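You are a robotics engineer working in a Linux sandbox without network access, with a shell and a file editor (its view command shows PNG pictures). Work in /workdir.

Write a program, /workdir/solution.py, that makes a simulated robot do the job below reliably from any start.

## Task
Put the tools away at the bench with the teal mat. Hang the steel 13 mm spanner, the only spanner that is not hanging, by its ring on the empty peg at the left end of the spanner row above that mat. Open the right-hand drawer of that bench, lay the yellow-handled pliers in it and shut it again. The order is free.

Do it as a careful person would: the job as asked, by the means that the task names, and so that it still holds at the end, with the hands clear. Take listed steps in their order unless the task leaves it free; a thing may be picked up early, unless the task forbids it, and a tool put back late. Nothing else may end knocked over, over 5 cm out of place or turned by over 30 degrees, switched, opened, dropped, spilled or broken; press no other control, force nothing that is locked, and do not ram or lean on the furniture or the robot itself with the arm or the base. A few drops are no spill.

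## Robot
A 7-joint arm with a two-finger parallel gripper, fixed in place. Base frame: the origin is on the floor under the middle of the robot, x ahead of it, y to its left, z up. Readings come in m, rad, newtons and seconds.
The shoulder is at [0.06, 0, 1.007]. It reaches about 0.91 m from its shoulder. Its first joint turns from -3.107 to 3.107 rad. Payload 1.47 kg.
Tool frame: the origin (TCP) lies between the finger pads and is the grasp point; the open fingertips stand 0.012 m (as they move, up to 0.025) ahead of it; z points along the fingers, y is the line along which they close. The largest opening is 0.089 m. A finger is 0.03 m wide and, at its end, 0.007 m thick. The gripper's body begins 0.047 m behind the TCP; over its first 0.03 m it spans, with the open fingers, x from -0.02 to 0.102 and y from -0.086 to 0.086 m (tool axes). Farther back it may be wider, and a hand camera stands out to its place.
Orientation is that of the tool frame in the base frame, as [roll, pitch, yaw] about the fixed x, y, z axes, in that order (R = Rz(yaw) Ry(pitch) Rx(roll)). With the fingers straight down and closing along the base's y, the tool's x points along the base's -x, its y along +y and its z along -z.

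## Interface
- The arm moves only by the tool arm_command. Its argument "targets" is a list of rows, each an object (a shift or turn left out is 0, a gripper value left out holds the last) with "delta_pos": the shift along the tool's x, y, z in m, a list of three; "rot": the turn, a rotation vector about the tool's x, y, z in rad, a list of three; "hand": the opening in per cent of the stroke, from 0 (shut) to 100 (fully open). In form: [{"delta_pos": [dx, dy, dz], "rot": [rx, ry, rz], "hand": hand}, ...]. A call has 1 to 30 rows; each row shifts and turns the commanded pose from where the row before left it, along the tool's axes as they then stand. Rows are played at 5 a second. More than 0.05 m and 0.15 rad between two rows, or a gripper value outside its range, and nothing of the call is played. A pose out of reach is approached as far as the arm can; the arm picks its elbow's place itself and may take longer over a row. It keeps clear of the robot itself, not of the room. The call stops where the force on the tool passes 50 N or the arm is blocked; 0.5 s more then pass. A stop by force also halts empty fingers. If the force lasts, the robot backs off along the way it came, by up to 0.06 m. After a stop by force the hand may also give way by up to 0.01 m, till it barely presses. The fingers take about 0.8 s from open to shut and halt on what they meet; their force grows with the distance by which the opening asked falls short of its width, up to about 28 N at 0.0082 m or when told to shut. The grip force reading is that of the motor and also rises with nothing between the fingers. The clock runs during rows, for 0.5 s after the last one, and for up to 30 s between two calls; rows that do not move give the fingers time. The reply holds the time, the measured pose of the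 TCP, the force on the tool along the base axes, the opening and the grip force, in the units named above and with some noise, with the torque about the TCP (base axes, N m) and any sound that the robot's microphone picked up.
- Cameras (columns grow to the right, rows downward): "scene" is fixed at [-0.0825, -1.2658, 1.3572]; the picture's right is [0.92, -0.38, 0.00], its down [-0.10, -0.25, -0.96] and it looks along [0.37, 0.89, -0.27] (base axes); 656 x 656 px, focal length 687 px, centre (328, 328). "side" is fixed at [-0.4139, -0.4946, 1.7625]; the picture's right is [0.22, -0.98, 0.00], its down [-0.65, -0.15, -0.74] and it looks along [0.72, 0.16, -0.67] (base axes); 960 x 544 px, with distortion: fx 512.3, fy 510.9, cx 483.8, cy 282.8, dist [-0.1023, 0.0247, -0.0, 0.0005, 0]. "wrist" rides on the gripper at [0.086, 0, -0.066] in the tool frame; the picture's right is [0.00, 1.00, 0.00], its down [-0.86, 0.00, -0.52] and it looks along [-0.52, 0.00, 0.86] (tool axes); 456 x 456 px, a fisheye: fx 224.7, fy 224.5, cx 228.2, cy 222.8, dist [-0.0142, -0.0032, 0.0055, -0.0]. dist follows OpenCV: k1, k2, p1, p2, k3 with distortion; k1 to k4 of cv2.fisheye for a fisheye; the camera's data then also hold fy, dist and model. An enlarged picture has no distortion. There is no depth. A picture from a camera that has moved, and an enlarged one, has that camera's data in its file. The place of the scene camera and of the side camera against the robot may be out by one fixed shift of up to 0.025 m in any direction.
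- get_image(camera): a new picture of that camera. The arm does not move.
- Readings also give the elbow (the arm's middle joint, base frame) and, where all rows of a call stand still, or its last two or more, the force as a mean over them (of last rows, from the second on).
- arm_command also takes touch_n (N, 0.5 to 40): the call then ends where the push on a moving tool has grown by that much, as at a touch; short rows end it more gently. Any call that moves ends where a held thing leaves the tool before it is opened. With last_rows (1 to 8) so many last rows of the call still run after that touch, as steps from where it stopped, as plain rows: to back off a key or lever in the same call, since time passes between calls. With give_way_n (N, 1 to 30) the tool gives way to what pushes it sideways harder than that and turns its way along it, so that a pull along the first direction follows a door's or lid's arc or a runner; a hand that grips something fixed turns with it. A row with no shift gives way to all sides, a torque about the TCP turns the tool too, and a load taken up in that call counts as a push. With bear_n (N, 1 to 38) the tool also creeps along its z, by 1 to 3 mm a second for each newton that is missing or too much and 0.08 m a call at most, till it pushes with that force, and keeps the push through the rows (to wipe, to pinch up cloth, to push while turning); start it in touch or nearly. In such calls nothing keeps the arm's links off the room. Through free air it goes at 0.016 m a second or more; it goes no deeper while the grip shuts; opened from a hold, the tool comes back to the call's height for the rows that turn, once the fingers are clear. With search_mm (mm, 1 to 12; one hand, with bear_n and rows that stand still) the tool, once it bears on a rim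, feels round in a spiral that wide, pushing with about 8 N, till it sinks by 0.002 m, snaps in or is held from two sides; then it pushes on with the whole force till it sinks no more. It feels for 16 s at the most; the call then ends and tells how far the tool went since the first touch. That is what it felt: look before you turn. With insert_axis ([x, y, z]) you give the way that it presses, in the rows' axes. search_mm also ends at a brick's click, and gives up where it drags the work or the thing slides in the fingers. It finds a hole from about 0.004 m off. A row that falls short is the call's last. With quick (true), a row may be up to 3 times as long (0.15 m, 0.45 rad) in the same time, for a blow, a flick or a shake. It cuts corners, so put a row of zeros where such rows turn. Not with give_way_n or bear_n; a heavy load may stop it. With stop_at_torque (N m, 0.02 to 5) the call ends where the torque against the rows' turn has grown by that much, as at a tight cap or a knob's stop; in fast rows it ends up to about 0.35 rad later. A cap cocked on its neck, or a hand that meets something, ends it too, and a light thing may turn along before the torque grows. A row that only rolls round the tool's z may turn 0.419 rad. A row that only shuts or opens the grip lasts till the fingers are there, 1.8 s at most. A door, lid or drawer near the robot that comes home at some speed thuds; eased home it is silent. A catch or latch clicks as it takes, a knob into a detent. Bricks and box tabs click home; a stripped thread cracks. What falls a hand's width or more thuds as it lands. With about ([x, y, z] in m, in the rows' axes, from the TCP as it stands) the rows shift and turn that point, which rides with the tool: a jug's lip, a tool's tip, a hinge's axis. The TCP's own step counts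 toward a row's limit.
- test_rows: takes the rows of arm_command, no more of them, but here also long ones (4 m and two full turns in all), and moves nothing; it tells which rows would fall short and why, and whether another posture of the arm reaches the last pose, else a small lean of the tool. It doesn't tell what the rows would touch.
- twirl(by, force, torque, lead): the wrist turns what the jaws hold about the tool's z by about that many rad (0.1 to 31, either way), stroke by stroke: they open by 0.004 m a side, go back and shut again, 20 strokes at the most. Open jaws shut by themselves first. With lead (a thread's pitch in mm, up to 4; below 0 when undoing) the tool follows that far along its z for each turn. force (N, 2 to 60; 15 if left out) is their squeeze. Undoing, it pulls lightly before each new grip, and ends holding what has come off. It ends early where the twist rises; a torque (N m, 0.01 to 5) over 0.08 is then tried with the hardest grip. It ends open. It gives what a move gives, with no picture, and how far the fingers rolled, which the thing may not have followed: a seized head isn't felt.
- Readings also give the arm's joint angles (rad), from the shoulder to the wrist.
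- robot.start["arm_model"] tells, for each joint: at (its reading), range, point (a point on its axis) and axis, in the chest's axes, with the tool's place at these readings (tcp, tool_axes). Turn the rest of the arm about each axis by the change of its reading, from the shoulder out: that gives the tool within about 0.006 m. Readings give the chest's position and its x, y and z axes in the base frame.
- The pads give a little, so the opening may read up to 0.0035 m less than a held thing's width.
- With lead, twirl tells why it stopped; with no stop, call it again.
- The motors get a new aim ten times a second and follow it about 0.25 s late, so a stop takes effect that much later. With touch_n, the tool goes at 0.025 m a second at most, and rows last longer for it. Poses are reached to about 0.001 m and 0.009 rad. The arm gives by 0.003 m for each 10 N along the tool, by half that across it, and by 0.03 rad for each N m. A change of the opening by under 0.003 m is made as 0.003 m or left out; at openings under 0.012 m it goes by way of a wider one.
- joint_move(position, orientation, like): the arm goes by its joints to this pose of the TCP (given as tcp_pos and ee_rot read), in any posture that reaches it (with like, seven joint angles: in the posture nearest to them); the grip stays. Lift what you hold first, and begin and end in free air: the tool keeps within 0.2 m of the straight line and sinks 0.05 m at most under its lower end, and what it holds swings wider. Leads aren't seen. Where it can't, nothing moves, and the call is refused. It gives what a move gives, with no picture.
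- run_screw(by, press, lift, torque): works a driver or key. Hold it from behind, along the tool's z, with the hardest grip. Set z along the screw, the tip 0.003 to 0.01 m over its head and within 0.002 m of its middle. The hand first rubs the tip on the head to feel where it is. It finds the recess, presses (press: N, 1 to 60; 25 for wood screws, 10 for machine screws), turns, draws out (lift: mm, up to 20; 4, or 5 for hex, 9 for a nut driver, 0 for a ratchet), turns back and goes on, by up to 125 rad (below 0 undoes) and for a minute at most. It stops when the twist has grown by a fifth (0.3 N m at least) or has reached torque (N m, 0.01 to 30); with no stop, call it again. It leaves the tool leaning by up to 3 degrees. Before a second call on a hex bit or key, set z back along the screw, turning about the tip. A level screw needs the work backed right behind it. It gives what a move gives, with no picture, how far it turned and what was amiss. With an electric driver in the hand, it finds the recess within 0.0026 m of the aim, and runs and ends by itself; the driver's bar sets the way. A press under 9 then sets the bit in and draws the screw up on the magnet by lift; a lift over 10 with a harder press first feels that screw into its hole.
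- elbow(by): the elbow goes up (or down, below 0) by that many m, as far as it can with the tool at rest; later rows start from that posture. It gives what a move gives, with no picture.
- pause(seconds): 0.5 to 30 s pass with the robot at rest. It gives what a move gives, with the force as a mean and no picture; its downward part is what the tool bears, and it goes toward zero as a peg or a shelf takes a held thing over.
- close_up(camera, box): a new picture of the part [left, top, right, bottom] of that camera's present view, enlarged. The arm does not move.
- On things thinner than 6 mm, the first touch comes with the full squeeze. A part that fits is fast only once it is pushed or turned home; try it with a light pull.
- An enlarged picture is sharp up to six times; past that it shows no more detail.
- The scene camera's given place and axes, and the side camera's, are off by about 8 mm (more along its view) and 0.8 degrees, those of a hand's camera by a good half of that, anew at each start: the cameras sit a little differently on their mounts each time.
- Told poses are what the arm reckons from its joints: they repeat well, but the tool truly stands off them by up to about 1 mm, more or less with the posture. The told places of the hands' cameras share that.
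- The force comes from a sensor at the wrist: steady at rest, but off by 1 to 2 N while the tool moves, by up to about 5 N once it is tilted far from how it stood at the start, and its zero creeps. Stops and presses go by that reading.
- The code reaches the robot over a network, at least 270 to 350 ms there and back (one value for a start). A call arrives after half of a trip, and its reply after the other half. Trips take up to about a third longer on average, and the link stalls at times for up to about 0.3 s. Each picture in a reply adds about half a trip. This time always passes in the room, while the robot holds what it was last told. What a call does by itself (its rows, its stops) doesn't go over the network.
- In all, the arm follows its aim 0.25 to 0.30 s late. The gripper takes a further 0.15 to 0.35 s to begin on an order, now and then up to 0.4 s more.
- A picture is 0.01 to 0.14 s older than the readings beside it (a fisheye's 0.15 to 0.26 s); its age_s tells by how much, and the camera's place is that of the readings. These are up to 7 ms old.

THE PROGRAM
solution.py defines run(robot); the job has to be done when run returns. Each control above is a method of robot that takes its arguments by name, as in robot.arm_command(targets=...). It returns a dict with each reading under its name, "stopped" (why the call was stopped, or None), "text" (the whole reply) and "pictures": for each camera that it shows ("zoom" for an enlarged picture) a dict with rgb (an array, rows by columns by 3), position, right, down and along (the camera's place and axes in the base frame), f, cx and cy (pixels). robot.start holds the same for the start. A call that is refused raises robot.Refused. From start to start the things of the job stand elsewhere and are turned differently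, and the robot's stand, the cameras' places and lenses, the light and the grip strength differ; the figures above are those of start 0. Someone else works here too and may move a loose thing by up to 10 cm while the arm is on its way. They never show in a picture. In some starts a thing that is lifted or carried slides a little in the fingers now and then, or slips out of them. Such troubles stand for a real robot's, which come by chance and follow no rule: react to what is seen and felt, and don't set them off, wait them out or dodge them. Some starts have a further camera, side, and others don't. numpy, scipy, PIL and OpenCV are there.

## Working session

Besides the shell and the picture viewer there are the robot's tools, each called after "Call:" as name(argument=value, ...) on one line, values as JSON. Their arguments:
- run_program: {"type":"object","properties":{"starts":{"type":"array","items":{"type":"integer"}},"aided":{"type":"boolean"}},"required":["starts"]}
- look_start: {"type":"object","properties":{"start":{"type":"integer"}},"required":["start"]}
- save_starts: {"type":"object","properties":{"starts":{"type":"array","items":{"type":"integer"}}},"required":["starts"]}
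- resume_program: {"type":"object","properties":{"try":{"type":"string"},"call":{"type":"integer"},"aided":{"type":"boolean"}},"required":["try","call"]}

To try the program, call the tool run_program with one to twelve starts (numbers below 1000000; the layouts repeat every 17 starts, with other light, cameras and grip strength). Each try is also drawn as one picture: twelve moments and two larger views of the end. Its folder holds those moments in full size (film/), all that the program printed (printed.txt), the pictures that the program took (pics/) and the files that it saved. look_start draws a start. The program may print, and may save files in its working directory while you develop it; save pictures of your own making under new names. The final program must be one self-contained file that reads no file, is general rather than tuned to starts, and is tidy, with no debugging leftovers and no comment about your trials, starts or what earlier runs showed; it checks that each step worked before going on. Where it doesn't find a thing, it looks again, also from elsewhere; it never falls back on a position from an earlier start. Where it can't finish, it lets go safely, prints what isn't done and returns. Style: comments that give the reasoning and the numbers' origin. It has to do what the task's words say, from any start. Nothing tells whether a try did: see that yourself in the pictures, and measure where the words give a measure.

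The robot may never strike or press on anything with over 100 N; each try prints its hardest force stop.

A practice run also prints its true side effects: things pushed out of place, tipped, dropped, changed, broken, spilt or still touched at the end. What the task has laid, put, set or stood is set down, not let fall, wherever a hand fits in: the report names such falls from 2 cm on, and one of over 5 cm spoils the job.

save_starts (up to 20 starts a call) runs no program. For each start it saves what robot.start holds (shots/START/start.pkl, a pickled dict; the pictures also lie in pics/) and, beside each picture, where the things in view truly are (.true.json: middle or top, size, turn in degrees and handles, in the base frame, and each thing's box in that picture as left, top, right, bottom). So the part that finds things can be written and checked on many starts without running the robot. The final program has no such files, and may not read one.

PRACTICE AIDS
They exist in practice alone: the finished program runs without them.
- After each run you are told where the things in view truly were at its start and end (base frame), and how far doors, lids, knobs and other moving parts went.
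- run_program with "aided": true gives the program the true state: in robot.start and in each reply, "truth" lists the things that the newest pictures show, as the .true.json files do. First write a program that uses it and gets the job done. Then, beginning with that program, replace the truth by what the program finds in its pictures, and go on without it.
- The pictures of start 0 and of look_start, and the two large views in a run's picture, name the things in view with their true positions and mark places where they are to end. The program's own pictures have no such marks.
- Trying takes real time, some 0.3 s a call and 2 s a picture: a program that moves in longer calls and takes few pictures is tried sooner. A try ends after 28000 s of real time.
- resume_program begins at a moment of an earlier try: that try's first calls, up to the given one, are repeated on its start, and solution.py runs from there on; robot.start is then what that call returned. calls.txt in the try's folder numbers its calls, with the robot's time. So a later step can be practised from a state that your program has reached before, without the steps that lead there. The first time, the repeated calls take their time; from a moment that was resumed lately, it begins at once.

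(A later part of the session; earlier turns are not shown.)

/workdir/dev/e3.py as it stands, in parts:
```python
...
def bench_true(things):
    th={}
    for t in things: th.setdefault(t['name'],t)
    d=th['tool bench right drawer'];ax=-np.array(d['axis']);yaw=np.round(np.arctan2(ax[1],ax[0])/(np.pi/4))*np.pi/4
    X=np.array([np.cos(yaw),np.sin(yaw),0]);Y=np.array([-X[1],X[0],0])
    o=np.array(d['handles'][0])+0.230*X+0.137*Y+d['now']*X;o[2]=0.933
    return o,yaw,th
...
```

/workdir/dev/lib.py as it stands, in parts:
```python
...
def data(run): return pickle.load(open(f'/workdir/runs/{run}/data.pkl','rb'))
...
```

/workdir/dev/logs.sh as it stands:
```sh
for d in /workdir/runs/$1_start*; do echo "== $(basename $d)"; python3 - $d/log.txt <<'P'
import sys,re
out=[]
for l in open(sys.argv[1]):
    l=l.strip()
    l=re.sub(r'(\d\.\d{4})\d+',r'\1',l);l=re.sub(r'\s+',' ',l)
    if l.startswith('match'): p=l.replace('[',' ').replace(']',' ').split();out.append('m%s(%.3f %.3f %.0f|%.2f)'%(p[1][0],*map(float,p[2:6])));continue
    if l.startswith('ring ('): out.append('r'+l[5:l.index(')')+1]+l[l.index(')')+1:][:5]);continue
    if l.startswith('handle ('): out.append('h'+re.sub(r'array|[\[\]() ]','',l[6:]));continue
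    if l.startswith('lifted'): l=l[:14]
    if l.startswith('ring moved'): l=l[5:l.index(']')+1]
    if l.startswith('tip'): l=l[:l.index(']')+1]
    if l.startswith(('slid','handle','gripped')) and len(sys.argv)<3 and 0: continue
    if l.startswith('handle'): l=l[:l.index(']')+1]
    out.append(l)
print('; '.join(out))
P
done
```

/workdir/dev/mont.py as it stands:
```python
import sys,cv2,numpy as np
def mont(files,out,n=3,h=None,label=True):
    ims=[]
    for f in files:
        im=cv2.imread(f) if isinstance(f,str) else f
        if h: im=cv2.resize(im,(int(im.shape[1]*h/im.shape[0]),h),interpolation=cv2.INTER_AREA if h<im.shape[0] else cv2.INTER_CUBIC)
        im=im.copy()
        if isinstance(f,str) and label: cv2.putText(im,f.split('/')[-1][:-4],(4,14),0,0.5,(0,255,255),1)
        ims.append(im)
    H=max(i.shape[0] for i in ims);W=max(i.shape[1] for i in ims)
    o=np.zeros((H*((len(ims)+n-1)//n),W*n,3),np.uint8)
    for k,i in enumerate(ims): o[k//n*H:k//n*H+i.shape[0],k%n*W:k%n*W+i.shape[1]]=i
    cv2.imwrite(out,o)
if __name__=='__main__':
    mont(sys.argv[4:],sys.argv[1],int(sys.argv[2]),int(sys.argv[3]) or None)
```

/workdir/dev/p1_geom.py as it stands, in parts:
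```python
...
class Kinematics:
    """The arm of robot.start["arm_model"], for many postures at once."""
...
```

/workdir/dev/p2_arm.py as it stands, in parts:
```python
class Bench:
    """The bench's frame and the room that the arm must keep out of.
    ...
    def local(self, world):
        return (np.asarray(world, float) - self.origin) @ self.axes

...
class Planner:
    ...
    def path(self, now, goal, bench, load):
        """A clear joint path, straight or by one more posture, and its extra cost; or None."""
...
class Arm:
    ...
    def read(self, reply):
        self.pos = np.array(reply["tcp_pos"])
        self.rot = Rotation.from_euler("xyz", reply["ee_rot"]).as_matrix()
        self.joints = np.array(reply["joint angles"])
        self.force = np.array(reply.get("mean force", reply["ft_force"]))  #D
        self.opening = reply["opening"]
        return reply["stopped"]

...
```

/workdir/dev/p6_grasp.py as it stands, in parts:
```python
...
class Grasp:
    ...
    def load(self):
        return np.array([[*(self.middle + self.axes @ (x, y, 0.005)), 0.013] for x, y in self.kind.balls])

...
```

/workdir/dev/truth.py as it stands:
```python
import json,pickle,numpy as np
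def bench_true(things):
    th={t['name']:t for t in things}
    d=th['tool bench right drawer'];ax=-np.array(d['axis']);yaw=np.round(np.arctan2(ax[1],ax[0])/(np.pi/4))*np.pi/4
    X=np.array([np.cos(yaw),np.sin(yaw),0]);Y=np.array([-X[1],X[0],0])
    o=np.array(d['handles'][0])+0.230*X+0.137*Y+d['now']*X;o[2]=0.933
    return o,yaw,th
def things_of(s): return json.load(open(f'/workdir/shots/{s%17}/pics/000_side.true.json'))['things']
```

Call:
run_program(starts=[22,26,29,23,24,28,30,31])

```text
start 22: the program ran to its end; ended at 319 s after 164 calls; force stops 0; side effects: none; picture: runs/009_start22/film.png
truly, at the start (base frame, m): spanner middle [0.317, 0.626, 0.937], turned -137.0 degrees; first spanner peg top [0.304, 0.848, 1.31], turned 0.0 degrees; tool bench right drawer middle [0.48, 0.586, 0.803], slid to 0.0 (shut 0.0, open 0.306); pliers middle [0.46, 0.677, 0.938], turned 101.0 degrees
truly, at the end (base frame, m): spanner middle [0.305, 0.858, 1.219], turned -125.0 degrees; first spanner peg top [0.304, 0.848, 1.31], turned 0.0 degrees; tool bench right drawer middle [0.48, 0.586, 0.803], slid to 0.0 (shut 0.0, open 0.306); pliers middle [0.472, 0.582, 0.792], turned 44.0 degrees; spanner middle [0.351, 0.85, 1.223], turned 88.0 degrees; spanner middle [0.405, 0.85, 1.227], turned -180.0 degrees; spanner middle [0.455, 0.851, 1.231], turned -75.0 degrees; screwdriver middle [0.23, 0.848, 1.099], turned -159.0 degrees; long-nose pliers middle [0.405, 0.851, 1.062], turned 0.0 degrees; craft mat middle [0.36, 0.662, 0.931], turned 0.0 degrees; tape measure middle [0.307, 0.846, 1.028], turned 0.0 degrees; screwdriver middle [0.191, 0.848, 1.118], turned -161.0 degrees; spanner middle [0.503, 0.851, 1.239], turned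 -99.0 degrees; screwdriver middle [0.155, 0.848, 1.105], turned -57.0 degrees; spanner middle [0.556, 0.851, 1.243], turned -4.0 degrees; hex key set middle [0.567, 0.848, 1.059], turned 0.0 degrees
truly, parts that move: tool bench right drawer slides from 0 (shut) to 306 (open) mm: 0 at the start, 0 to 225.6 on the way, 0 at the end; tool bench left drawer slides from 0 (shut) to 306 (open) mm: 0 at the start, 0 to 0 on the way, 0 at the end; microscope power button slides from 0 (shut) to 3 (open) mm: -0 at the start, -0 to -0 on the way, -0 at the end; tool case right latch turns from 0 (shut) to 70 (open) degrees: -0 at the start, -0 to -0 on the way, -0 at the end; tool case left latch turns from 0 (shut) to 70 (open) degrees: -0 at the start, -0 to -0 on the way, -0 at the end; tool case lid turns from 0 (shut) to 100 (open) degrees: -0 at the start, -0 to -0 on the way, -0 at the end
Done: the spanner hangs on its peg and the pliers lie in the shut drawer.

start 26: the program ran to its end; ended at 279 s after 146 calls; force stops 0; side effects: none; picture: runs/009_start26/film.png
truly, at the start (base frame, m): spanner middle [0.177, 0.555, 0.937], turned -176.0 degrees; first spanner peg top [0.254, 0.848, 1.31], turned 0.0 degrees; tool bench right drawer middle [0.43, 0.586, 0.803], slid to 0.0 (shut 0.0, open 0.306); pliers middle [0.366, 0.663, 0.938], turned 159.0 degrees
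truly, at the end (base frame, m): spanner middle [0.253, 0.851, 1.219], turned -7.0 degrees; first spanner peg top [0.254, 0.848, 1.31], turned 0.0 degrees; tool bench right drawer middle [0.43, 0.586, 0.803], slid to 0.0 (shut 0.0, open 0.306); pliers middle [0.422, 0.575, 0.792], turned 58.0 degrees; spanner middle [0.301, 0.85, 1.223], turned 88.0 degrees; spanner middle [0.355, 0.85, 1.227], turned -180.0 degrees; spanner middle [0.405, 0.851, 1.231], turned -75.0 degrees; screwdriver middle [0.18, 0.848, 1.099], turned -159.0 degrees; long-nose pliers middle [0.355, 0.851, 1.062], turned 0.0 degrees; craft mat middle [0.31, 0.662, 0.931], turned 0.0 degrees; tape measure middle [0.257, 0.846, 1.028], turned 0.0 degrees; screwdriver middle [0.141, 0.848, 1.118], turned -161.0 degrees; spanner middle [0.453, 0.851, 1.239], turned -99.0 degrees; screwdriver middle [0.105, 0.848, 1.105], turned -57.0 degrees; spanner middle [0.506, 0.851, 1.243], turned -4.0 degrees; hex key set middle [0.517, 0.848, 1.059], turned 0.0 degrees
truly, parts that move: tool bench right drawer slides from 0 (shut) to 306 (open) mm: 0 at the start, 0 to 223.8 on the way, 0 at the end; tool bench left drawer slides from 0 (shut) to 306 (open) mm: 0 at the start, 0 to 0 on the way, 0 at the end; microscope power button slides from 0 (shut) to 3 (open) mm: -0 at the start, -0 to -0 on the way, -0 at the end; tool case right latch turns from 0 (shut) to 70 (open) degrees: -0 at the start, -0 to -0 on the way, -0 at the end; tool case left latch turns from 0 (shut) to 70 (open) degrees: -0 at the start, -0 to -0 on the way, -0 at the end; tool case lid turns from 0 (shut) to 100 (open) degrees: -0 at the start, -0 to -0 on the way, -0 at the end; grey organiser front clip turns from 0 (shut) to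 70 (open) degrees: 0 at the start, 0 to 0 on the way, 0 at the end
Done: the spanner hangs on its peg and the pliers lie in the shut drawer.

start 29: the program ran to its end; ended at 1784 s after 856 calls; force stops 0; side effects: pliers was dropped, not set down; pliers was let fall 11 cm into its place; picture: runs/009_start29/film.png
truly, at the start (base frame, m): spanner middle [-0.015, 0.639, 0.937], turned -57.0 degrees; first spanner peg top [0.054, 0.848, 1.31], turned 0.0 degrees; tool bench right drawer middle [0.23, 0.586, 0.803], slid to 0.0 (shut 0.0, open 0.306); pliers middle [0.204, 0.639, 0.938], turned 22.0 degrees
truly, at the end (base frame, m): spanner middle [0.054, 0.851, 1.219], turned -148.0 degrees; first spanner peg top [0.054, 0.848, 1.31], turned 0.0 degrees; tool bench right drawer middle [0.23, 0.586, 0.803], slid to -0.0 (shut 0.0, open 0.306); pliers middle [0.119, 0.623, 0.796], turned -1.0 degrees; tool case right latch middle [0.345, 0.57, 0.563], turned to -0.0 degrees (shut 0.0, open 70.0); pocket work light middle [0.439, 0.682, 0.954], turned -8.0 degrees; craft mat middle [0.11, 0.662, 0.931], turned 0.0 degrees; tool case left latch middle [0.075, 0.57, 0.563], turned to -0.0 degrees (shut 0.0, open 70.0); microscope power button middle [0.638, 0.634, 0.955], slid to -0.0 (shut 0.0, open 0.003)
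truly, parts that move: tool bench right drawer slides from 0 (shut) to 306 (open) mm: 0 at the start, 0 to 224 on the way, -0 at the end; microscope power button slides from 0 (shut) to 3 (open) mm: -0 at the start, -0 to -0 on the way, -0 at the end; keyboard z key slides from 0 (shut) to 3 (open) mm: -0 at the start, -0 to -0 on the way, -0 at the end; computer bench left drawer slides from 0 (shut) to 306 (open) mm: 0 at the start, 0 to 0 on the way, 0 at the end; keyboard a key slides from 0 (shut) to 3 (open) mm: -0 at the start, -0 to -0 on the way, -0 at the end; keyboard x key slides from 0 (shut) to 3 (open) mm: -0 at the start, -0 to -0 on the way, -0 at the end; keyboard q key slides from 0 (shut) to 3 (open) mm: -0 at the start, -0 to -0 on the way, -0 at the end; keyboard s key slides from 0 (shut) to 3 (open) mm: -0 at the start, -0 to -0 on the way, -0 at the end
stow pliers: no pliers could be seen
stow pliers: no pliers could be seen
stow pliers: no pliers could be seen
stow pliers: the pliers could not be picked up
stow pliers: the pliers could not be picked up
stow pliers: the pliers could not be picked up
Not done: laying the pliers in the drawer, since the pliers could not be picked up.

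start 23: the program ran to its end; ended at 542 s after 293 calls; force stops 0; side effects: none; picture: runs/009_start23/film.png
truly, at the start (base frame, m): spanner middle [0.307, 0.545, 0.937], turned -90.0 degrees; first spanner peg top [0.354, 0.748, 1.31], turned 0.0 degrees; tool bench right drawer middle [0.53, 0.486, 0.803], slid to 0.0 (shut 0.0, open 0.306); pliers middle [0.569, 0.549, 0.938], turned 21.0 degrees
truly, at the end (base frame, m): spanner middle [0.354, 0.753, 1.219], turned -165.0 degrees; first spanner peg top [0.354, 0.748, 1.31], turned 0.0 degrees; tool bench right drawer middle [0.53, 0.486, 0.803], slid to 0.0 (shut 0.0, open 0.306); pliers middle [0.505, 0.474, 0.792], turned 90.0 degrees; spanner middle [0.401, 0.75, 1.223], turned 88.0 degrees; spanner middle [0.455, 0.75, 1.227], turned -180.0 degrees; screwdriver middle [0.28, 0.748, 1.099], turned -159.0 degrees; spanner middle [0.505, 0.751, 1.231], turned -75.0 degrees; long-nose pliers middle [0.455, 0.751, 1.062], turned 0.0 degrees; craft mat middle [0.41, 0.562, 0.931], turned 0.0 degrees; tape measure middle [0.357, 0.746, 1.028], turned 0.0 degrees; screwdriver middle [0.241, 0.748, 1.118], turned -161.0 degrees; spanner middle [0.553, 0.751, 1.239], turned -99.0 degrees; screwdriver middle [0.205, 0.748, 1.105], turned -57.0 degrees; spanner middle [0.606, 0.751, 1.243], turned -4.0 degrees; hex key set middle [0.617, 0.748, 1.059], turned 0.0 degrees
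truly, parts that move: tool bench right drawer slides from 0 (shut) to 306 (open) mm: 0 at the start, 0 to 225.5 on the way, 0 at the end; tool bench left drawer slides from 0 (shut) to 306 (open) mm: 0 at the start, 0 to 0 on the way, 0 at the end; microscope power button slides from 0 (shut) to 3 (open) mm: -0 at the start, -0 to -0 on the way, -0 at the end; tool case right latch turns from 0 (shut) to 70 (open) degrees: -0 at the start, -0 to -0 on the way, -0 at the end; tool case left latch turns from 0 (shut) to 70 (open) degrees: -0 at the start, -0 to -0 on the way, -0 at the end; tool case lid turns from 0 (shut) to 100 (open) degrees: -0 at the start, -0 to -0 on the way, -0 at the end
stow spanner: a move by the joints ended early (the held thing left the tool; the commanded pose is now the measured one)
Done: the spanner hangs on its peg and the pliers lie in the shut drawer.

start 24: the program ran to its end; ended at 406 s after 223 calls; force stops 0; side effects: none; picture: runs/009_start24/film.png
truly, at the start (base frame, m): spanner middle [0.253, 0.549, 0.937], turned 101.0 degrees; first spanner peg top [0.304, 0.798, 1.31], turned 0.0 degrees; tool bench right drawer middle [0.48, 0.536, 0.803], slid to 0.0 (shut 0.0, open 0.306); pliers middle [0.47, 0.598, 0.938], turned 86.0 degrees
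truly, at the end (base frame, m): spanner middle [0.304, 0.803, 1.219], turned -173.0 degrees; first spanner peg top [0.304, 0.798, 1.31], turned 0.0 degrees; tool bench right drawer middle [0.48, 0.536, 0.803], slid to 0.0 (shut 0.0, open 0.306); pliers middle [0.473, 0.525, 0.792], turned 59.0 degrees; spanner middle [0.351, 0.8, 1.223], turned 88.0 degrees; spanner middle [0.405, 0.8, 1.227], turned -180.0 degrees; spanner middle [0.455, 0.801, 1.231], turned -75.0 degrees; screwdriver middle [0.23, 0.798, 1.099], turned -159.0 degrees; long-nose pliers middle [0.405, 0.801, 1.062], turned 0.0 degrees; craft mat middle [0.36, 0.612, 0.931], turned 0.0 degrees; tape measure middle [0.307, 0.796, 1.028], turned 0.0 degrees; screwdriver middle [0.191, 0.798, 1.118], turned -161.0 degrees; spanner middle [0.503, 0.801, 1.239], turned -99.0 degrees; screwdriver middle [0.155, 0.798, 1.105], turned -57.0 degrees; spanner middle [0.556, 0.801, 1.243], turned -4.0 degrees; hex key set middle [0.567, 0.798, 1.059], turned 0.0 degrees
truly, parts that move: tool bench right drawer slides from 0 (shut) to 306 (open) mm: 0 at the start, 0 to 224.5 on the way, 0 at the end; tool bench left drawer slides from 0 (shut) to 306 (open) mm: 0 at the start, 0 to 0 on the way, 0 at the end; microscope power button slides from 0 (shut) to 3 (open) mm: -0 at the start, -0 to -0 on the way, -0 at the end; keyboard z key slides from 0 (shut) to 3 (open) mm: -0 at the start, -0 to -0 on the way, -0 at the end; tool case right latch turns from 0 (shut) to 70 (open) degrees: -0 at the start, -0 to -0 on the way, -0 at the end; tool case left latch turns from 0 (shut) to 70 (open) degrees: -0 at the start, -0 to -0 on the way, -0 at the end; tool case lid turns from 0 (shut) to 100 (open) degrees: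 -0 at the start, -0 to -0 on the way, -0 at the end
stow spanner: a move by the joints ended early (the held thing left the tool; the commanded pose is now the measured one)
Done: the spanner hangs on its peg and the pliers lie in the shut drawer.

start 28: the program ran to its end; ended at 285 s after 145 calls; force stops 0; side effects: none; picture: runs/009_start28/film.png
truly, at the start (base frame, m): spanner middle [0.641, 0.234, 0.937], turned -81.0 degrees; first spanner peg top [0.814, 0.385, 1.31], turned -45.0 degrees; tool bench right drawer middle [0.754, 0.075, 0.803], slid to 0.0 (shut 0.0, open 0.306); pliers middle [0.8, 0.106, 0.938], turned -49.0 degrees
truly, at the end (base frame, m): spanner middle [0.818, 0.387, 1.219], turned 143.0 degrees; first spanner peg top [0.814, 0.385, 1.31], turned -45.0 degrees; tool bench right drawer middle [0.754, 0.075, 0.803], slid to 0.0 (shut 0.0, open 0.306); pliers middle [0.711, 0.11, 0.792], turned 76.0 degrees; spanner middle [0.85, 0.353, 1.223], turned 43.0 degrees; spanner middle [0.888, 0.315, 1.227], turned 135.0 degrees; spanner middle [0.923, 0.28, 1.231], turned -120.0 degrees; screwdriver middle [0.762, 0.437, 1.099], turned 156.0 degrees; long-nose pliers middle [0.888, 0.316, 1.062], turned -45.0 degrees; craft mat middle [0.723, 0.214, 0.931], turned -45.0 degrees; tape measure middle [0.815, 0.381, 1.028], turned -45.0 degrees; screwdriver middle [0.735, 0.464, 1.118], turned 154.0 degrees; spanner middle [0.957, 0.246, 1.239], turned -144.0 degrees; screwdriver middle [0.709, 0.49, 1.105], turned -102.0 degrees; spanner middle [0.995, 0.208, 1.243], turned -49.0 degrees; hex key set middle [1.0, 0.198, 1.059], turned -45.0 degrees
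truly, parts that move: tool bench right drawer slides from 0 (shut) to 306 (open) mm: 0 at the start, 0 to 223.4 on the way, 0 at the end; orbital sander switch turns from -7 (shut) to 7 (open) degrees: -7 at the start, -7 to -7 on the way, -7 at the end; tyre inflator start button slides from 0 (shut) to 3 (open) mm: -0 at the start, -0 to -0 on the way, -0 at the end; tyre inflator pressure dial turns from 0 (shut) to 120 (open) degrees: 0 at the start, 0 to 0 on the way, 0 at the end; tool bench left drawer slides from 0 (shut) to 306 (open) mm: 0 at the start, 0 to 0 on the way, 0 at the end; microscope power button slides from 0 (shut) to 3 (open) mm: -0 at the start, -0 to -0 on the way, -0 at the end; tool case right latch turns from 0 (shut) to 70 (open) degrees: -0 at the start, -0 to -0 on the way, -0 at the end; tool case left latch turns from 0 (shut) to 70 (open) degrees: -0 at the start, -0 to -0 on the way, -0 at the end
Done: the spanner hangs on its peg and the pliers lie in the shut drawer.

start 30: the program ran to its end; ended at 264 s after 144 calls; force stops 0; side effects: none; picture: runs/009_start30/film.png
truly, at the start (base frame, m): spanner middle [0.53, 0.236, 0.937], turned 53.0 degrees; first spanner peg top [0.708, 0.35, 1.31], turned -45.0 degrees; tool bench right drawer middle [0.648, 0.04, 0.803], slid to 0.0 (shut 0.0, open 0.306); pliers middle [0.723, 0.086, 0.938], turned -33.0 degrees
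truly, at the end (base frame, m): spanner middle [0.71, 0.352, 1.219], turned -168.0 degrees; first spanner peg top [0.708, 0.35, 1.31], turned -45.0 degrees; tool bench right drawer middle [0.648, 0.04, 0.803], slid to 0.0 (shut 0.0, open 0.306); pliers middle [0.611, 0.048, 0.792], turned 46.0 degrees; spanner middle [0.743, 0.318, 1.223], turned 43.0 degrees; spanner middle [0.781, 0.28, 1.227], turned 135.0 degrees; spanner middle [0.817, 0.245, 1.231], turned -120.0 degrees; screwdriver middle [0.656, 0.401, 1.099], turned 156.0 degrees; long-nose pliers middle [0.782, 0.281, 1.062], turned -45.0 degrees; craft mat middle [0.617, 0.178, 0.931], turned -45.0 degrees; tape measure middle [0.709, 0.346, 1.028], turned -45.0 degrees; screwdriver middle [0.628, 0.429, 1.118], turned 154.0 degrees; spanner middle [0.851, 0.211, 1.239], turned -144.0 degrees; screwdriver middle [0.602, 0.455, 1.105], turned -102.0 degrees; spanner middle [0.889, 0.173, 1.243], turned -49.0 degrees; hex key set middle [0.894, 0.163, 1.059], turned -45.0 degrees
truly, parts that move: tool bench right drawer slides from 0 (shut) to 306 (open) mm: 0 at the start, 0 to 221.7 on the way, 0 at the end; tyre inflator start button slides from 0 (shut) to 3 (open) mm: -0 at the start, -0 to -0 on the way, -0 at the end; orbital sander switch turns from -7 (shut) to 7 (open) degrees: -7 at the start, -7 to -7 on the way, -7 at the end; tyre inflator pressure dial turns from 0 (shut) to 120 (open) degrees: 0 at the start, 0 to 0 on the way, 0 at the end; tool bench left drawer slides from 0 (shut) to 306 (open) mm: 0 at the start, 0 to 0 on the way, 0 at the end; microscope focus dial turns from 0 (shut) to 140 (open) degrees: 0 at the start, 0 to 0 on the way, 0 at the end; tool case right latch turns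 from 0 (shut) to 70 (open) degrees: -0 at the start, -0 to -0 on the way, -0 at the end; tool case left latch turns from 0 (shut) to 70 (open) degrees: -0 at the start, -0 to -0 on the way, -0 at the end
Done: the spanner hangs on its peg and the pliers lie in the shut drawer.

start 31: the program ran to its end; ended at 274 s after 144 calls; force stops 0; side effects: none; picture: runs/009_start31/film.png
truly, at the start (base frame, m): spanner middle [0.56, -0.209, 0.937], turned -52.0 degrees; first spanner peg top [0.798, -0.304, 1.31], turned -90.0 degrees; tool bench right drawer middle [0.536, -0.48, 0.803], slid to 0.0 (shut 0.0, open 0.306); pliers middle [0.578, -0.523, 0.938], turned -38.0 degrees; battery pack middle [0.715, -0.085, 1.47], turned 180.0 degrees; pack charger middle [0.705, 0.086, 1.477], turned -90.0 degrees; battery pack middle [0.698, -0.228, 1.47], turned 180.0 degrees; cordless drill trigger middle [0.715, -0.058, 1.581], slid to -0.0 (shut 0.0, open 0.007)
truly, at the end (base frame, m): spanner middle [0.801, -0.303, 1.219], turned -99.0 degrees; first spanner peg top [0.798, -0.304, 1.31], turned -90.0 degrees; tool bench right drawer middle [0.536, -0.48, 0.803], slid to 0.0 (shut 0.0, open 0.306); pliers middle [0.524, -0.471, 0.792], turned -31.0 degrees; spanner middle [0.8, -0.351, 1.223], turned -2.0 degrees; spanner middle [0.8, -0.405, 1.227], turned 90.0 degrees; screwdriver middle [0.798, -0.231, 1.099], turned 111.0 degrees; spanner middle [0.801, -0.455, 1.231], turned -165.0 degrees; long-nose pliers middle [0.801, -0.405, 1.062], turned -90.0 degrees; craft mat middle [0.612, -0.36, 0.931], turned -90.0 degrees; tape measure middle [0.795, -0.307, 1.028], turned -90.0 degrees; screwdriver middle [0.798, -0.191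, 1.118], turned 109.0 degrees; spanner middle [0.801, -0.503, 1.239], turned 171.0 degrees; screwdriver middle [0.798, -0.155, 1.105], turned -147.0 degrees; spanner middle [0.801, -0.557, 1.243], turned -94.0 degrees; hex key set middle [0.797, -0.567, 1.059], turned -90.0 degrees
truly, parts that move: tool bench right drawer slides from 0 (shut) to 306 (open) mm: 0 at the start, 0 to 224.6 on the way, 0 at the end; cordless drill trigger slides from 0 (shut) to 7 (open) mm: -0 at the start, -0 to -0 on the way, -0 at the end; orbital sander switch turns from -7 (shut) to 7 (open) degrees: -7 at the start, -7 to -7 on the way, -7 at the end; tool case right latch turns from 0 (shut) to 70 (open) degrees: -0 at the start, -0 to -0 on the way, -0 at the end; tool case left latch turns from 0 (shut) to 70 (open) degrees: -0 at the start, -0 to -0 on the way, -0 at the end; tool bench left drawer slides from 0 (shut) to 306 (open) mm: 0 at the start, 0 to 0 on the way, 0 at the end; tool case lid turns from 0 (shut) to 100 (open) degrees: -0 at the start, -0 to -0 on the way, -0 at the end
Done: the spanner hangs on its peg and the pliers lie in the shut drawer.
```

```bash
cd /workdir; python3 - <<'E'
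import re
s=open('dev/logs.sh').read()
s=s.replace("    if l.startswith('lifted')","    if l.startswith('fit'): l=' '.join(l.split()[:3])\n    if l.startswith(('slid','handle 0','gripped 0.01','gripped 0.009')): continue\n    if l.startswith(('threaded','laid','home')): l=l[:l.rindex('[')]\n    l=l.replace('(the held thing left the tool; the commanded pose is now the measured one)','(left)')\n    if l.startswith('lifted')")
open('dev/logs.sh','w').write(s)
E
sh dev/logs.sh 009 | cut -c1-2300
```

```text
== 009_start22
fit 81.3623 402; h0.8413,-0.233,-0.136,-0.121; mp(0.016 -0.100 11|0.80); pliers grasp (-0.024, 0.021, -17) (23, 0); mp(0.015 -0.100 11|0.80); mp(0.015 -0.100 12|0.50); touched 0.0007; lifted 0.0 [-0; mp(0.013 -0.101 11|0.80); pliers grasp (-0.024, 0.021, -17) (23, 0); mp(0.013 -0.101 11|0.80); mp(0.013 -0.102 12|0.49); touched 0.0007; lifted 0.0099 ; laid [-0.3064 -0.0794 -0.1161] 0.0008 ; mp(-0.306 -0.110 314|0.66); home 12 0.0004 ; h0.8190,-0.2336,-0.136,-0.121; tip [0.1612 0.0555 0.3842]; ms(-0.036 0.043 133|0.81); spanner grasp (-0.015, 0, 0) (-5, 0); ms(-0.035 0.043 132|0.81); ms(-0.035 0.044 132|0.75); touched 0.0008; lifted 0.012 [; joined 1; r(0.8094, 1.0000) 1.14; moved [0.0006 0.0013 0.0021]; r(0.7801, 1.0000) 1.32; moved [ 0.0003 -0.0005 0.0013]; glint 0.2643 [0. 0.0002 0.0005]; threaded 4 ; lowered 0.0064; Done: the spanner hangs on its peg and the pliers lie in the shut drawer.
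== 009_start23
fit 59.6391 400; h0.8356,-0.233,-0.137,-0.12; mp(-0.013 -0.160 291|0.80); pliers grasp (-0.024, -0.021, 17) (8, 0); mp(-0.013 -0.159 291|0.79); mp(-0.013 -0.160 291|0.59); touched 0.0010; lifted 0.0 [-0; mp(-0.016 -0.159 293|0.79); pliers grasp (-0.024, -0.021, 17) (8, 0); mp(-0.016 -0.158 293|0.79); mp(-0.016 -0.158 293|0.57); touched 0.0010; lifted 0.0104 ; laid [-0.3358 -0.1168 -0.1172] 0.0003 ; mp(-0.315 -0.096 1|0.71); home 12 -9.9864e-05 ; h0.8129,-0.2321,-0.138,-0.12; tip [0.1601 0.0568 0.3847]; ms(-0.017 0.103 179|0.77); spanner grasp (-0.015, 0, 0) (0, 0); ms(-0.017 0.102 180|0.76); ms(-0.017 0.102 180|0.74); touched 0.0010; lifted 0.0 [0.; ms(-0.031 0.108 179|0.68); spanner grasp (-0.015, 0, 0) (0, 0); ms(-0.032 0.108 179|0.77); ms(-0.032 0.108 179|0.75); touched 0.0009; lifted 0.0 [-0; ms(-0.047 0.116 179|0.60); spanner grasp (-0.015, 0, 0) (0, 0); ms(-0.048 0.115 179|0.78); ms(-0.048 0.115 179|0.74); touched 0.0007; lifted 0.0 [ 0; ms(-0.055 0.118 179|0.57); spanner grasp (-0.015, 0, 0) (0, 0); ms(-0.056 0.118 179|0.74); ms(-0.056 0.117 179|0.73); touched 0.0009; lifted 0.0 [-0; ms(-0.054 0.117 179|0.57); spanner grasp (-0.015, 0, 0) (0, 0); ms(-0.055 0.117 179|0.75); ms(-0.055 0.117 178|0.74); touched 0.0008; lifted 0.012 [; lost at world [0.352 0.5085 1.0192] [ 0.0017 0.0019 -1. ]; stow spanner: a move by the joints ended early (left); tip [0.1606 0.0568 0.3845]; ms(-0.038 0.058 354|0.78); spanner grasp (-0.015, 0, 0) (0, 0); ms(-0.039 0.058 354|0.80); ms(-0.040 0.059 354|0.78); touched 0.0008; lifted 0.012 [; joined 0; r(0.8352, 1.0000) 0.32; moved [-0.0017 -0.0004 0.0011]; r(0.8103, 1.0000) 0.40; moved [-0.0002 -0.0001 -0. ]; glint 0.2446 [0. 0.0004 0.0004]; threaded 4 ; lowered 0.0058; Done: the spanner hangs on its peg and the pliers lie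 in the shut drawer.
== 009_start24
fit 85.5175 395; h0.8076,-0.232,-0.137,-0.12; mp(-0.014 -0.109 -4|0.81); pliers grasp (-0.024, 0.021, -17) (8, 0); mp(-0.015 -0.110 -4|0.80); mp(-0.014 -0.110 357|0.53); touched 0.0002; lifted 0.0099 ; laid [-0.3203 -0.0824 -0.1172] -0.0004 ; mp(-0.313 -0.113 329|0.67); home 12 0.0005 ; h0.8153,-0.2335,-0.137,-0.12; tip [0.1604 0.0561 0.3846]; ms(-0.063 0.107 12|0.63); spanner grasp (-0.015, 0, 0) (0, 0); ms(-0.063 0.107 11|0.81); ms(-0.028 0.014 32|0.77); spanner grasp (-0.015, 0, 0) (0, 0); ms(-0.028 0.015 32|0.81); ms(-0.028 0.014 32|0.74); touched 0.0003; lifted 0.0 [-0; ms(-0.027 0.013 31|0.80); spanner grasp (-0.015, 0, 0) (0, 0); ms(-0.029 0.013 31|0.81); ms(-0.029 0.012 31|0.76); touched 0.0003; lifted 0.012 [; lost at world [0.3064 0.5542 1.016 ] [-0.0007 -0.0121 -0.9999]; stow spanner: a move by the joints ended early (left); tip [0.1608 0.0545 0.3844]; ms(-0.046 0.051 9|0.80); spanner grasp (-0.015, 0, 0) (0, 0); ms(-0.046 0.051 9|0.81); ms(-0.047 0.050 9|0.73); touched 0.0005; lifted 0.012 [; joined 0; r(0.8118, 1.0000) 0.44; moved [-0.0008 0.0019 -0.0004]; r(0.8021, 1.0000) 0.43; moved [ 0.0001 -0.0005 -0.0002]; glint 0.2416 [0. 0.0004 0.0008]; threaded 4 ; lowered 0.0062; Done: the spanner hangs on its peg and the pliers lie in the shut drawer.
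== 009_start26
fit 79.2401 397; h0.8226,-0.232,-0.137,-0.121; mp(0.001 -0.056 69|0.79); pliers grasp (-0.024, 0.021, -17) (16, -4); mp(0.001 -0.056 70|0.78); mp(0.002 -0.056 70|0.52); touched -0.0002; lifted 0.0099 ; laid [-0.3177 -0.0813 -0.1156] 0.0002 ; mp(-0.311 -0.111 328|0.67); home 12 0.0004 ; h0.8062,-0.2336,-0.136,-0.12; tip [0.1602 0.0563 0.3836]; ms(-0.107 0.134 94|0.71); spanner grasp (-0.015, 0, 0) (0, 0); ms(-0.106 0.132 94|0.81); ms(-0.106 0.132 94|0.71); touched 0.0003; lifted 0.0122 ; joined 0; r(0.8125, 1.0000) 0.38; moved [-0.001 -0.0005 -0.0002]; r(0.7892, 1.0000) 0.44; moved [-0.0001 0.0002 -0.0002]; glint 0.2867 [0. 0. 0.0005]; threaded 4 ; lowered 0.0064; Done: the spanner hangs on its peg and the pliers lie in the shut drawer.
== 009_start28
fit 80.5692 401; h0.8303,-0.234,-0.136,-0.12; mp(-0.021 -0.132 266|0.80); pliers grasp (-0.024, -0.021, 17) (16, 0); mp(-0.022 -0.131 266|0.80); mp(-0.022 -0.132 266|0.55); touched 8.8928e-05; lifted 0.0099 ; laid [-0.3125 -0.0922 -0.1158] -0.0007 ; mp(-0.305 -0.065 31|0.67); home 12 0.0002 ; h0.8146,-0.2328,-0.137,-0.121; tip [0.1606 0.0561 0.3842]; ms(-0.043 0.073 234|0.82); spanner grasp (-0.015, 0, 0) (0, 0); ms(-0.043 0.073 234|0.83); ms(-0.043 0.073 234|0.81); touched 0.0003; lifted 0.0121 ; joined 0; r(0.8518, 1.0000) 0.42; moved [-0.0008 0.0007 0.0009]; r(0.8306, 1.0000) 0.45; moved [ 0. 0. -0.0001]; glint 0.1571 [0. 0. 0.0006]; threaded 4 ; lowered 0.0060; Done: the spanner hangs on its peg and the pliers lie in the shut drawer.
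== 009_start29
fit 248.0536 379; h0.8444,-0.231,-0.139,-0.118; mp(-0.023 -0.095 292|0.82); pliers grasp (-0.024, -0.021, 17) (0, 0); mp(-0.027 -0.095 292|0.81); mp(-0.026 -0.095 291|0.61); blocked; mp(-0.024 -0.095 292|0.83); pliers grasp (-0.024, 0.021, -17) (0, 0); mp(-0.026 -0.095 292|0.81); mp(-0.025 -0.095 292|0.63); blocked; mp(-0.025 -0.094 292|0.83); pliers grasp (-0.024, -0.021, 17) (0, 0); mp(-0.027 -0.094 292|0.81); mp(-0.026 -0.095 291|0.63); blocked; mp(-0.025 -0.094 292|0.83); pliers grasp (-0.024, 0.021, -17) (0, 0); mp(-0.026 -0.094 292|0.81); mp(-0.025 -0.095 292|0.64); blocked; mp(-0.025 -0.094 292|0.83); raked [-0.0247 -0.0944 0. ] [ 0.0174 -0.1035 0.029 ] 24.9999 [-0.0671 -0.0854 0.0316]; mp(-0.089 -0.075 271|0.83); raked [-0.0886 -0.0749 0. ] [-0.0465 -0.0837 0.029 ] 24.9999 [-0.1311 -0.0659 0.0314]; mp(-0.151 -0.050 256|0.84); raked [-0.1508 -0.0498 0. ] [-0.1046 -0.0584 0.029 ] 24.9999 [-0.1888 -0.0428 0.0318]; mp(-0.197 -0.019 233|0.76); raked [-0.1974 -0.0194 0. ] [-0.1429 -0.0269 0.029 ] 24.9999 [-0.228 -0.0149 0.0317]; mp(-0.207 0.008 260|0.18); mp(-0.257 -0.003 257|0.38); mp(-0.212 0.067 254|0.16); mp(-0.257 -0.003 257|0.38); mp(-0.129 -0.066 309|0.12); mp(-0.257 -0.003 257|0.38); mp(-0.040 -0.093 27|0.12); mp(-0.257 -0.003 257|0.39); stow pliers: no pliers could be seen; mp(-0.207 0.008 260|0.19); mp(-0.252 0.000 257|0.37); mp(-0.212 0.067 254|0.15); mp(-0.257 -0.003 257|0.38); mp(-0.129 -0.065 309|0.12); mp(-0.258 -0.003 257|0.38); mp(-0.039 -0.093 27|0.12); mp(-0.257 -0.003 257|0.38); stow pliers: no pliers could be seen; mp(-0.207 0.008 260|0.19); mp(-0.257 -0.003 257|0.38); mp(-0.212 0.067 254|0.16); mp(-0.257 -0.003 257|0.39); mp(0.203 -0.363 343|0.11); mp(-0.257 -0.003 257|0.38); mp(-0.039 -0.094 27|0.12); mp(-0.257 -0.003 257|0.38); stow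 pliers: no pliers could be seen; home 12 -0.0007 ; h0.8193,-0.2337,-0.138,-0.118; tip [0.1619 0.0571 0.3869]; ms(-0.024 0.125 213|0.81); spanner grasp (-0.015, 0, 0) (0, 0); ms(-0.026 0.125 213|0.79); ms(-0.026 0.125 213|0.71); touched 0.0029; lifted 0.012 [; joined 0; r(0.8088, 0.9500) 0.45; moved [-0.0017 0.0015 0.0052]; r(0.7777, 1.0000) 0.50; moved [ 0.0001 -0.0005 0.0003]; glint 0.2867 [ 0. -0.0024 0.0007]; threaded 4 ; lowered 0.0053; mp(-0.202 0.003 264|0.23); mp(-0.261 -0.011 269|0.48); pliers gras
== 009_start30
fit 82.0176 401; h0.8201,-0.232,-0.136,-0.12; mp(0.010 -0.142 282|0.80); pliers grasp (-0.024, -0.021, 17) (0, 0); mp(0.009 -0.141 282|0.79); mp(0.009 -0.143 282|0.62); touched 0.0014; lifted 0.0101 ; laid [-0.3405 -0.108 -0.119 ] -0.0003 ; mp(-0.319 -0.088 361|0.70); home 12 -0.0002 ; h0.8107,-0.2332,-0.137,-0.12; tip [0.161 0.0561 0.3856]; ms(-0.019 0.102 8|0.78); spanner grasp (-0.015, 0, 0) (0, 0); ms(-0.019 0.102 8|0.81); ms(-0.020 0.102 8|0.76); touched 0.0012; lifted 0.012 [; joined 0; r(0.8129, 1.0000) 0.41; moved [-0.0013 0.0014 0.0011]; r(0.7646, 1.0000) 0.39; moved [0. 0.0002 0.0001]; glint 0.2711 [ 0. -0.0002 0.0001]; threaded 4 ; lowered 0.0058; Done: the spanner hangs on its peg and the pliers lie in the shut drawer.
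== 009_start31
fit 76.7003 396; h0.8396,-0.235,-0.137,-0.119; mp(-0.034 -0.164 322|0.80); pliers grasp (-0.024, 0.021, -17) (8, 0); mp(-0.034 -0.163 322|0.80); mp(-0.033 -0.163 322|0.60); touched 0.0014; lifted 0.01 [-; laid [-0.3236 -0.0824 -0.1162] -0.0003 ; mp(-0.314 -0.112 329|0.70); home 12 -0.0005 ; h0.8277,-0.2335,-0.138,-0.119; tip [0.1609 0.0565 0.3845]; ms(-0.052 0.151 308|0.79); spanner grasp (-0.015, 0, 0) (0, 0); ms(-0.053 0.152 308|0.81); ms(-0.053 0.153 308|0.77); touched 0.0013; lifted 0.012 [; joined 0; r(0.8420, 1.0000) 0.40; moved [ 0.0003 -0.0013 0.0013]; r(0.8158, 1.0000) 0.35; moved [ 0.0001 -0.0001 0.0004]; glint 0.2429 [-0. 0.0002 0.0005]; threaded 4 ; lowered 0.0061; Done: the spanner hangs on its peg and the pliers lie in the shut drawer.
```

```bash
cd /workdir; grep -E "gripped|lifted|touched" runs/009_start23/log.txt | cut -c1-120; python3 - <<'E'
L=[l.split() for l in open('/workdir/runs/009_start23/calls.txt')]
out=[];t0=0
for n,t,_,c in L:
    out.append('%s:%s%.1f'%(n,{'arm_command':'A','pause':'p','get_image':'i','joint_move':'J','close_up':'z'}[c],float(t)-t0));t0=float(t)
print(' '.join(out[25:215]))
E
```

```text
touched 0.0010753217921968261
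gripped 0.0104
lifted 0.0 [-0.35 -0.14 -0.02] [ 0.796  0.984  0.087  0.522 -0.096  1.496  0.171]
touched 0.0010753217921968261
gripped 0.0104
lifted 0.0104 [ 0.01  0.28 -0.92] [ 0.75   0.627  0.12   0.979 -0.093  1.403  0.147]
touched 0.0010196200251370025
gripped 0.012
lifted 0.0 [0.34 0.13 0.18] [ 1.431  0.361 -0.358  1.372  0.129  1.431  2.649]
touched 0.0009196200251370135
gripped 0.012
lifted 0.0 [-0.08  0.33 -0.05] [ 1.642  0.333 -0.604  1.456  0.185  1.412  2.627]
touched 0.0007196200251370355
gripped 0.012
lifted 0.0 [ 0.02 -0.37  0.01] [ 1.682  0.291 -0.627  1.541  0.175  1.365  2.632]
touched 0.0009196200251370135
gripped 0.012
lifted 0.0 [-0.29  0.26  0.22] [ 1.611  0.379 -0.567  1.546  0.215  1.271  2.606]
touched 0.0008196200251370245
gripped 0.012
lifted 0.012 [-0.02  0.37 -0.67] [ 1.693  0.222 -0.616  1.587  0.127  1.375  2.658]
touched 0.0008196200251370245
gripped 0.012
lifted 0.012 [-0.07  0.22 -0.92] [ 1.243  0.241 -0.218  1.522  0.052  1.388 -0.447]
26:i0.3 27:A4.2 28:J2.7 29:A3.2 30:A1.9 31:A5.7 32:A2.4 33:A1.9 34:A2.3 35:J2.1 36:p1.3 37:i0.3 38:A1.6 39:J2.7 40:p1.3 41:i0.4 42:J4.9 43:p1.3 44:i0.3 45:A2.6 46:A4.7 47:p1.3 48:i0.4 49:p2.1 50:A3.8 51:A1.3 52:A1.6 53:A1.7 54:p1.3 55:A1.6 56:A1.2 57:A2.1 58:J4.1 59:p1.3 60:i0.3 61:J5.5 62:p1.3 63:i0.3 64:A2.8 65:A4.7 66:p1.3 67:i0.3 68:p2.1 69:A3.9 70:A1.2 71:A1.9 72:A1.9 73:A1.8 74:p1.4 75:J3.7 76:A2.7 77:p1.3 78:A6.2 79:A1.6 80:A1.7 81:A2.5 82:A2.1 83:J1.6 84:p1.3 85:i0.3 86:p1.8 87:A1.8 88:J3.1 89:A3.3 90:A1.9 91:A5.5 92:A3.2 93:A1.7 94:A1.9 95:A2.1 96:J1.6 97:p1.3 98:i0.3 99:J2.0 100:p1.3 101:i0.3 102:p3.4 103:J1.8 104:J2.4 105:p1.3 106:i0.3 107:A3.0 108:p1.3 109:i0.3 110:J2.0 111:p1.2 112:i0.4 113:z0.4 114:A1.8 115:p1.3 116:i0.3 117:z0.5 118:A1.8 119:p1.3 120:i0.4 121:z0.4 122:A2.0 123:A2.4 124:J2.0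 125:J1.9 126:p1.3 127:i0.2 128:J4.5 129:J3.2 130:p1.3 131:i0.3 132:A2.7 133:A4.5 134:p1.3 135:i0.3 136:p1.9 137:A3.9 138:A1.2 139:A1.9 140:A1.9 141:A1.5 142:p1.3 143:A1.7 144:A1.5 145:A2.1 146:J2.9 147:p1.4 148:i0.3 149:J4.0 150:p1.3 151:i0.3 152:A2.7 153:A4.5 154:p1.3 155:i0.4 156:p1.9 157:A3.6 158:A1.3 159:A1.7 160:A1.8 161:A1.7 162:p1.3 163:A1.9 164:A1.4 165:A2.3 166:J2.9 167:p1.3 168:i0.3 169:J4.1 170:p1.3 171:i0.3 172:A2.9 173:A4.5 174:p1.3 175:i0.3 176:p2.0 177:A3.9 178:A1.3 179:A1.7 180:A1.8 181:A1.7 182:p1.3 183:A1.7 184:A1.4 185:A2.3 186:J3.0 187:p1.3 188:i0.3 189:J4.2 190:p1.3 191:i0.3 192:A2.9 193:A4.5 194:p1.4 195:i0.3 196:p2.0 197:A4.0 198:A1.3 199:A1.6 200:A1.6 201:p1.3 202:A1.7 203:A1.7 204:A2.3 205:J2.9 206:p1.4 207:i0.3 208:J4.0 209:p1.3 210:i0.4 211:A2.8 212:A4.6 213:p1.3 214:i0.3 215:p1.9
```

```bash
cd /workdir; sh dev/logs.sh 009 | grep -A1 start29 | tail -1 | cut -c2250-3600; cd dev; python3 - <<'E'
from lib import *
for s in range(17):
    st=pickle.load(open(f'/workdir/shots/{s}/start.pkl','rb'))
    try: things=things_of(s)
    except Exception as e: things=json.load(open(f'/workdir/shots/{s}/pics/000_scene.true.json'))['things']
    o,yaw,th=bench_true(things);B=Bench(o,yaw)
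    print(s,np.round(B.local(Kinematics(st).shoulder),2),round(np.degrees(yaw)),end='; ')
fs=sorted(glob.glob('../runs/009_start29/pics/*_wrist.json'))
B=Bench(*data('009_start29')['bench'][:2])
print()
for f in fs[20:]:
    p=json.load(open(f));l=B.local(p['position'])
    if l[0]<-0.25: print(os.path.basename(f)[:4],np.round(l,2),end=' ')
E
```

```text
 264|0.23); mp(-0.261 -0.011 269|0.48); pliers grasp (-0.024, -0.021, 197) (0, 0); mp(-0.264 -0.013 270|0.57); mp(-0.266 -0.012 268|0.27); mp(-0.202 0.003 264|0.23); mp(-0.261 -0.011 270|0.48); pliers grasp (-0.024, -0.021, 197) (0, 0); mp(-0.265 -0.013 269|0.56); mp(-0.266 -0.011 268|0.28); mp(-0.202 0.003 264|0.23); mp(-0.261 -0.011 270|0.47); pliers grasp (-0.024, -0.021, 197) (0, 0); mp(-0.264 -0.013 270|0.57); mp(-0.266 -0.011 268|0.28); mp(-0.202 0.003 264|0.23); mp(-0.261 -0.011 270|0.47); pliers grasp (-0.024, -0.021, 197) (0, 0); mp(-0.265 -0.013 270|0.58); mp(-0.266 -0.011 268|0.26); mp(-0.202 0.003 264|0.23); mp(-0.261 -0.010 270|0.48); pliers grasp (-0.024, -0.021, 197) (0, 0); mp(-0.264 -0.013 270|0.56); mp(-0.266 -0.011 268|0.27); mp(-0.202 0.004 264|0.23); mp(-0.260 -0.011 271|0.47); pliers grasp (-0.024, -0.021, 197) (0, 0); mp(-0.264 -0.013 270|0.56); mp(-0.266 -0.010 268|0.26); mp(-0.202 0.004 264|0.23); mp(-0.261 -0.011 270|0.48); pliers grasp (-0.024, -0.021, 197) (0, 0); mp(-0.264 -0.013 270|0.57); mp(-0.266 -0.012 268|0.27); mp(-0.202 0.003 264|0.24); mp(-0.261 -0.011 270|0.48); pliers grasp (-0.024, -0.021, 197) (0, 0); mp(-0.265 -0.013 270|0.57); mp(-0.266 -0.011 268|0.26); mp(-0.202 0.003 264|0.23); mp(-0.261 -0.011 270|0.47); pliers grasp (-0.024, -0.021, 197) (0, 0); mp(-0.265 -0.013 269|0.58); mp(-0.26
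0 [-0.55  0.36  0.07] 0; 1 [-0.56  0.35  0.07] 90; 2 [-0.61  0.3   0.07] 90; 3 [-0.66  0.05  0.07] 90; 4 [-0.5   0.36  0.07] 0; 5 [-0.66  0.3   0.07] 90; 6 [-0.56  0.35  0.07] 90; 7 [-0.61  0.3   0.07] 90; 8 [-0.62  0.32  0.07] 45; 9 [-0.66  0.25  0.07] 90; 10 [-0.61  0.35  0.07] 90; 11 [-0.62  0.32  0.07] 45; 12 [-0.66  0.05  0.07] 90; 13 [-0.52  0.27  0.07] 45; 14 [-0.55  0.36  0.07] 0; 15 [-0.61  0.3   0.07] 90; 16 [-0.52  0.32  0.07] 45; 
178_ [-0.36 -0.12  0.12] 186_ [-0.36 -0.12  0.12] 193_ [-0.36 -0.12  0.12] 201_ [-0.36 -0.12  0.12] 211_ [-0.36 -0.12  0.12] 219_ [-0.36 -0.12  0.12] 227_ [-0.36 -0.12  0.12] 234_ [-0.36 -0.12  0.12] 244_ [-0.36 -0.12  0.12] 252_ [-0.36 -0.12  0.12] 259_ [-0.36 -0.12  0.12] 267_ [-0.36 -0.12  0.12] 283_ [-0.36 -0.14  0.  ] 286_ [-0.4  -0.14 -0.07] 368_ [-0.36 -0.12  0.12] 377_ [-0.36 -0.12  0.12] 381_ [-0.31  0.09  0.15] 385_ [-0.31  0.09 -0.03] 395_ [-0.36 -0.12  0.12] 399_ [-0.31  0.09  0.15] 403_ [-0.31  0.09 -0.03] 413_ [-0.36 -0.12  0.12] 417_ [-0.31  0.1   0.15] 421_ [-0.31  0.09 -0.03] 431_ [-0.36 -0.12  0.12] 435_ [-0.31  0.09  0.15] 439_ [-0.31  0.09 -0.03] 449_ [-0.36 -0.12  0.12] 452_ [-0.31  0.1   0.15] 457_ [-0.31  0.09 -0.03] 467_ [-0.36 -0.12  0.12] 470_ [-0.31  0.09  0.15] 475_ [-0.31  0.09 -0.03] 485_ [-0.36 -0.12  0.12] 488_ [-0.31  0.09  0.15] 492_ [-0.31  0.09 -0.03] 503_ [-0.36 -0.12  0.12] 506_ [-0.31  0.09  0.15] 510_ [-0.31  0.09 -0.03] 521_ [-0.36 -0.12  0.12] 524_ [-0.31  0.09  0.15] 528_ [-0.31  0.09 -0.03] 538_ [-0.36 -0.12  0.12] 541_ [-0.31  0.09  0.15] 546_ [-0.31  0.09 -0.03] 557_ [-0.36 -0.12  0.12] 560_ [-0.31  0.1   0.15] 564_ [-0.31  0.09 -0.03] 575_ [-0.36 -0.12  0.12] 578_ [-0.31  0.1   0.15] 582_ [-0.31  0.09 -0.03] 592_ [-0.36 -0.12  0.12] 595_ [-0.31  0.09  0.15] 600_ [-0.31  0.09 -0.03] 610_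 [-0.36 -0.12  0.12] 613_ [-0.31  0.09  0.15] 617_ [-0.31  0.09 -0.03] 628_ [-0.36 -0.12  0.12] 631_ [-0.31  0.1   0.15] 635_ [-0.31  0.09 -0.03] 645_ [-0.36 -0.12  0.12] 648_ [-0.31  0.09  0.15] 652_ [-0.31  0.1  -0.03] 663_ [-0.36 -0.12  0.12] 666_ [-0.31  0.09  0.15] 670_ [-0.31  0.09 -0.03] 680_ [-0.36 -0.12  0.12] 683_ [-0.31  0.09  0.15] 688_ [-0.31  0.09 -0.03] 698_ [-0.36 -0.12  0.12] 701_ [-0.31  0.1   0.15] 705_ [-0.31  0.09 -0.03] 715_ [-0.36 -0.12  0.12] 718_ [-0.31  0.09  0.15] 723_ [-0.31  0.1  -0.03] 734_ [-0.36 -0.12  0.12] 737_ [-0.31  0.09  0.15] 741_ [-0.31  0.09 -0.03] 751_ [-0.36 -0.12  0.12] 754_ [-0.31  0.1   0.15] 759_ [-0.31  0.09 -0.03] 769_ [-0.36 -0.12  0.12] 772_ [-0.31  0.09  0.15] 776_ [-0.31  0.09 -0.03] 786_ [-0.36 -0.12  0.12] 789_ [-0.31  0.1   0.15] 793_ [-0.31  0.09 -0.03] 804_ [-0.36 -0.12  0.12] 807_ [-0.31  0.09  0.15] 811_ [-0.31  0.09 -0.03] 821_ [-0.36 -0.12  0.12] 824_ [-0.31  0.09  0.15] 828_ [-0.31  0.09 -0.03] 839_ [-0.36 -0.12  0.12] 842_ [-0.31  0.09  0.15] 846_ [-0.31  0.09 -0.03] 856_ [-0.36 -0.12  0.12] 859_ [-0.31  0.1   0.15] 863_ [-0.31  0.09 -0.03] 874_ [-0.36 -0.12  0.12] 877_ [-0.31  0.1   0.15] 881_ [-0.31  0.09 -0.03] 891_ [-0.36 -0.12  0.12] 894_ [-0.31  0.09  0.15] 898_ [-0.31  0.09 -0.03] 918_ [-0.36 -0.14  0.  ] 921_ [-0.4  -0.14 -0.07] 
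```

```bash
cd /workdir; python3 dev/mont.py viz/m.png 3 520 runs/009_start29/pics/{178,377,381}_wrist.png runs/009_start29/pics/385_wrist.png $(ls runs/009_start30/pics/*_wrist.png | sed -n '8p;12p')
```

```text
(no output)
```

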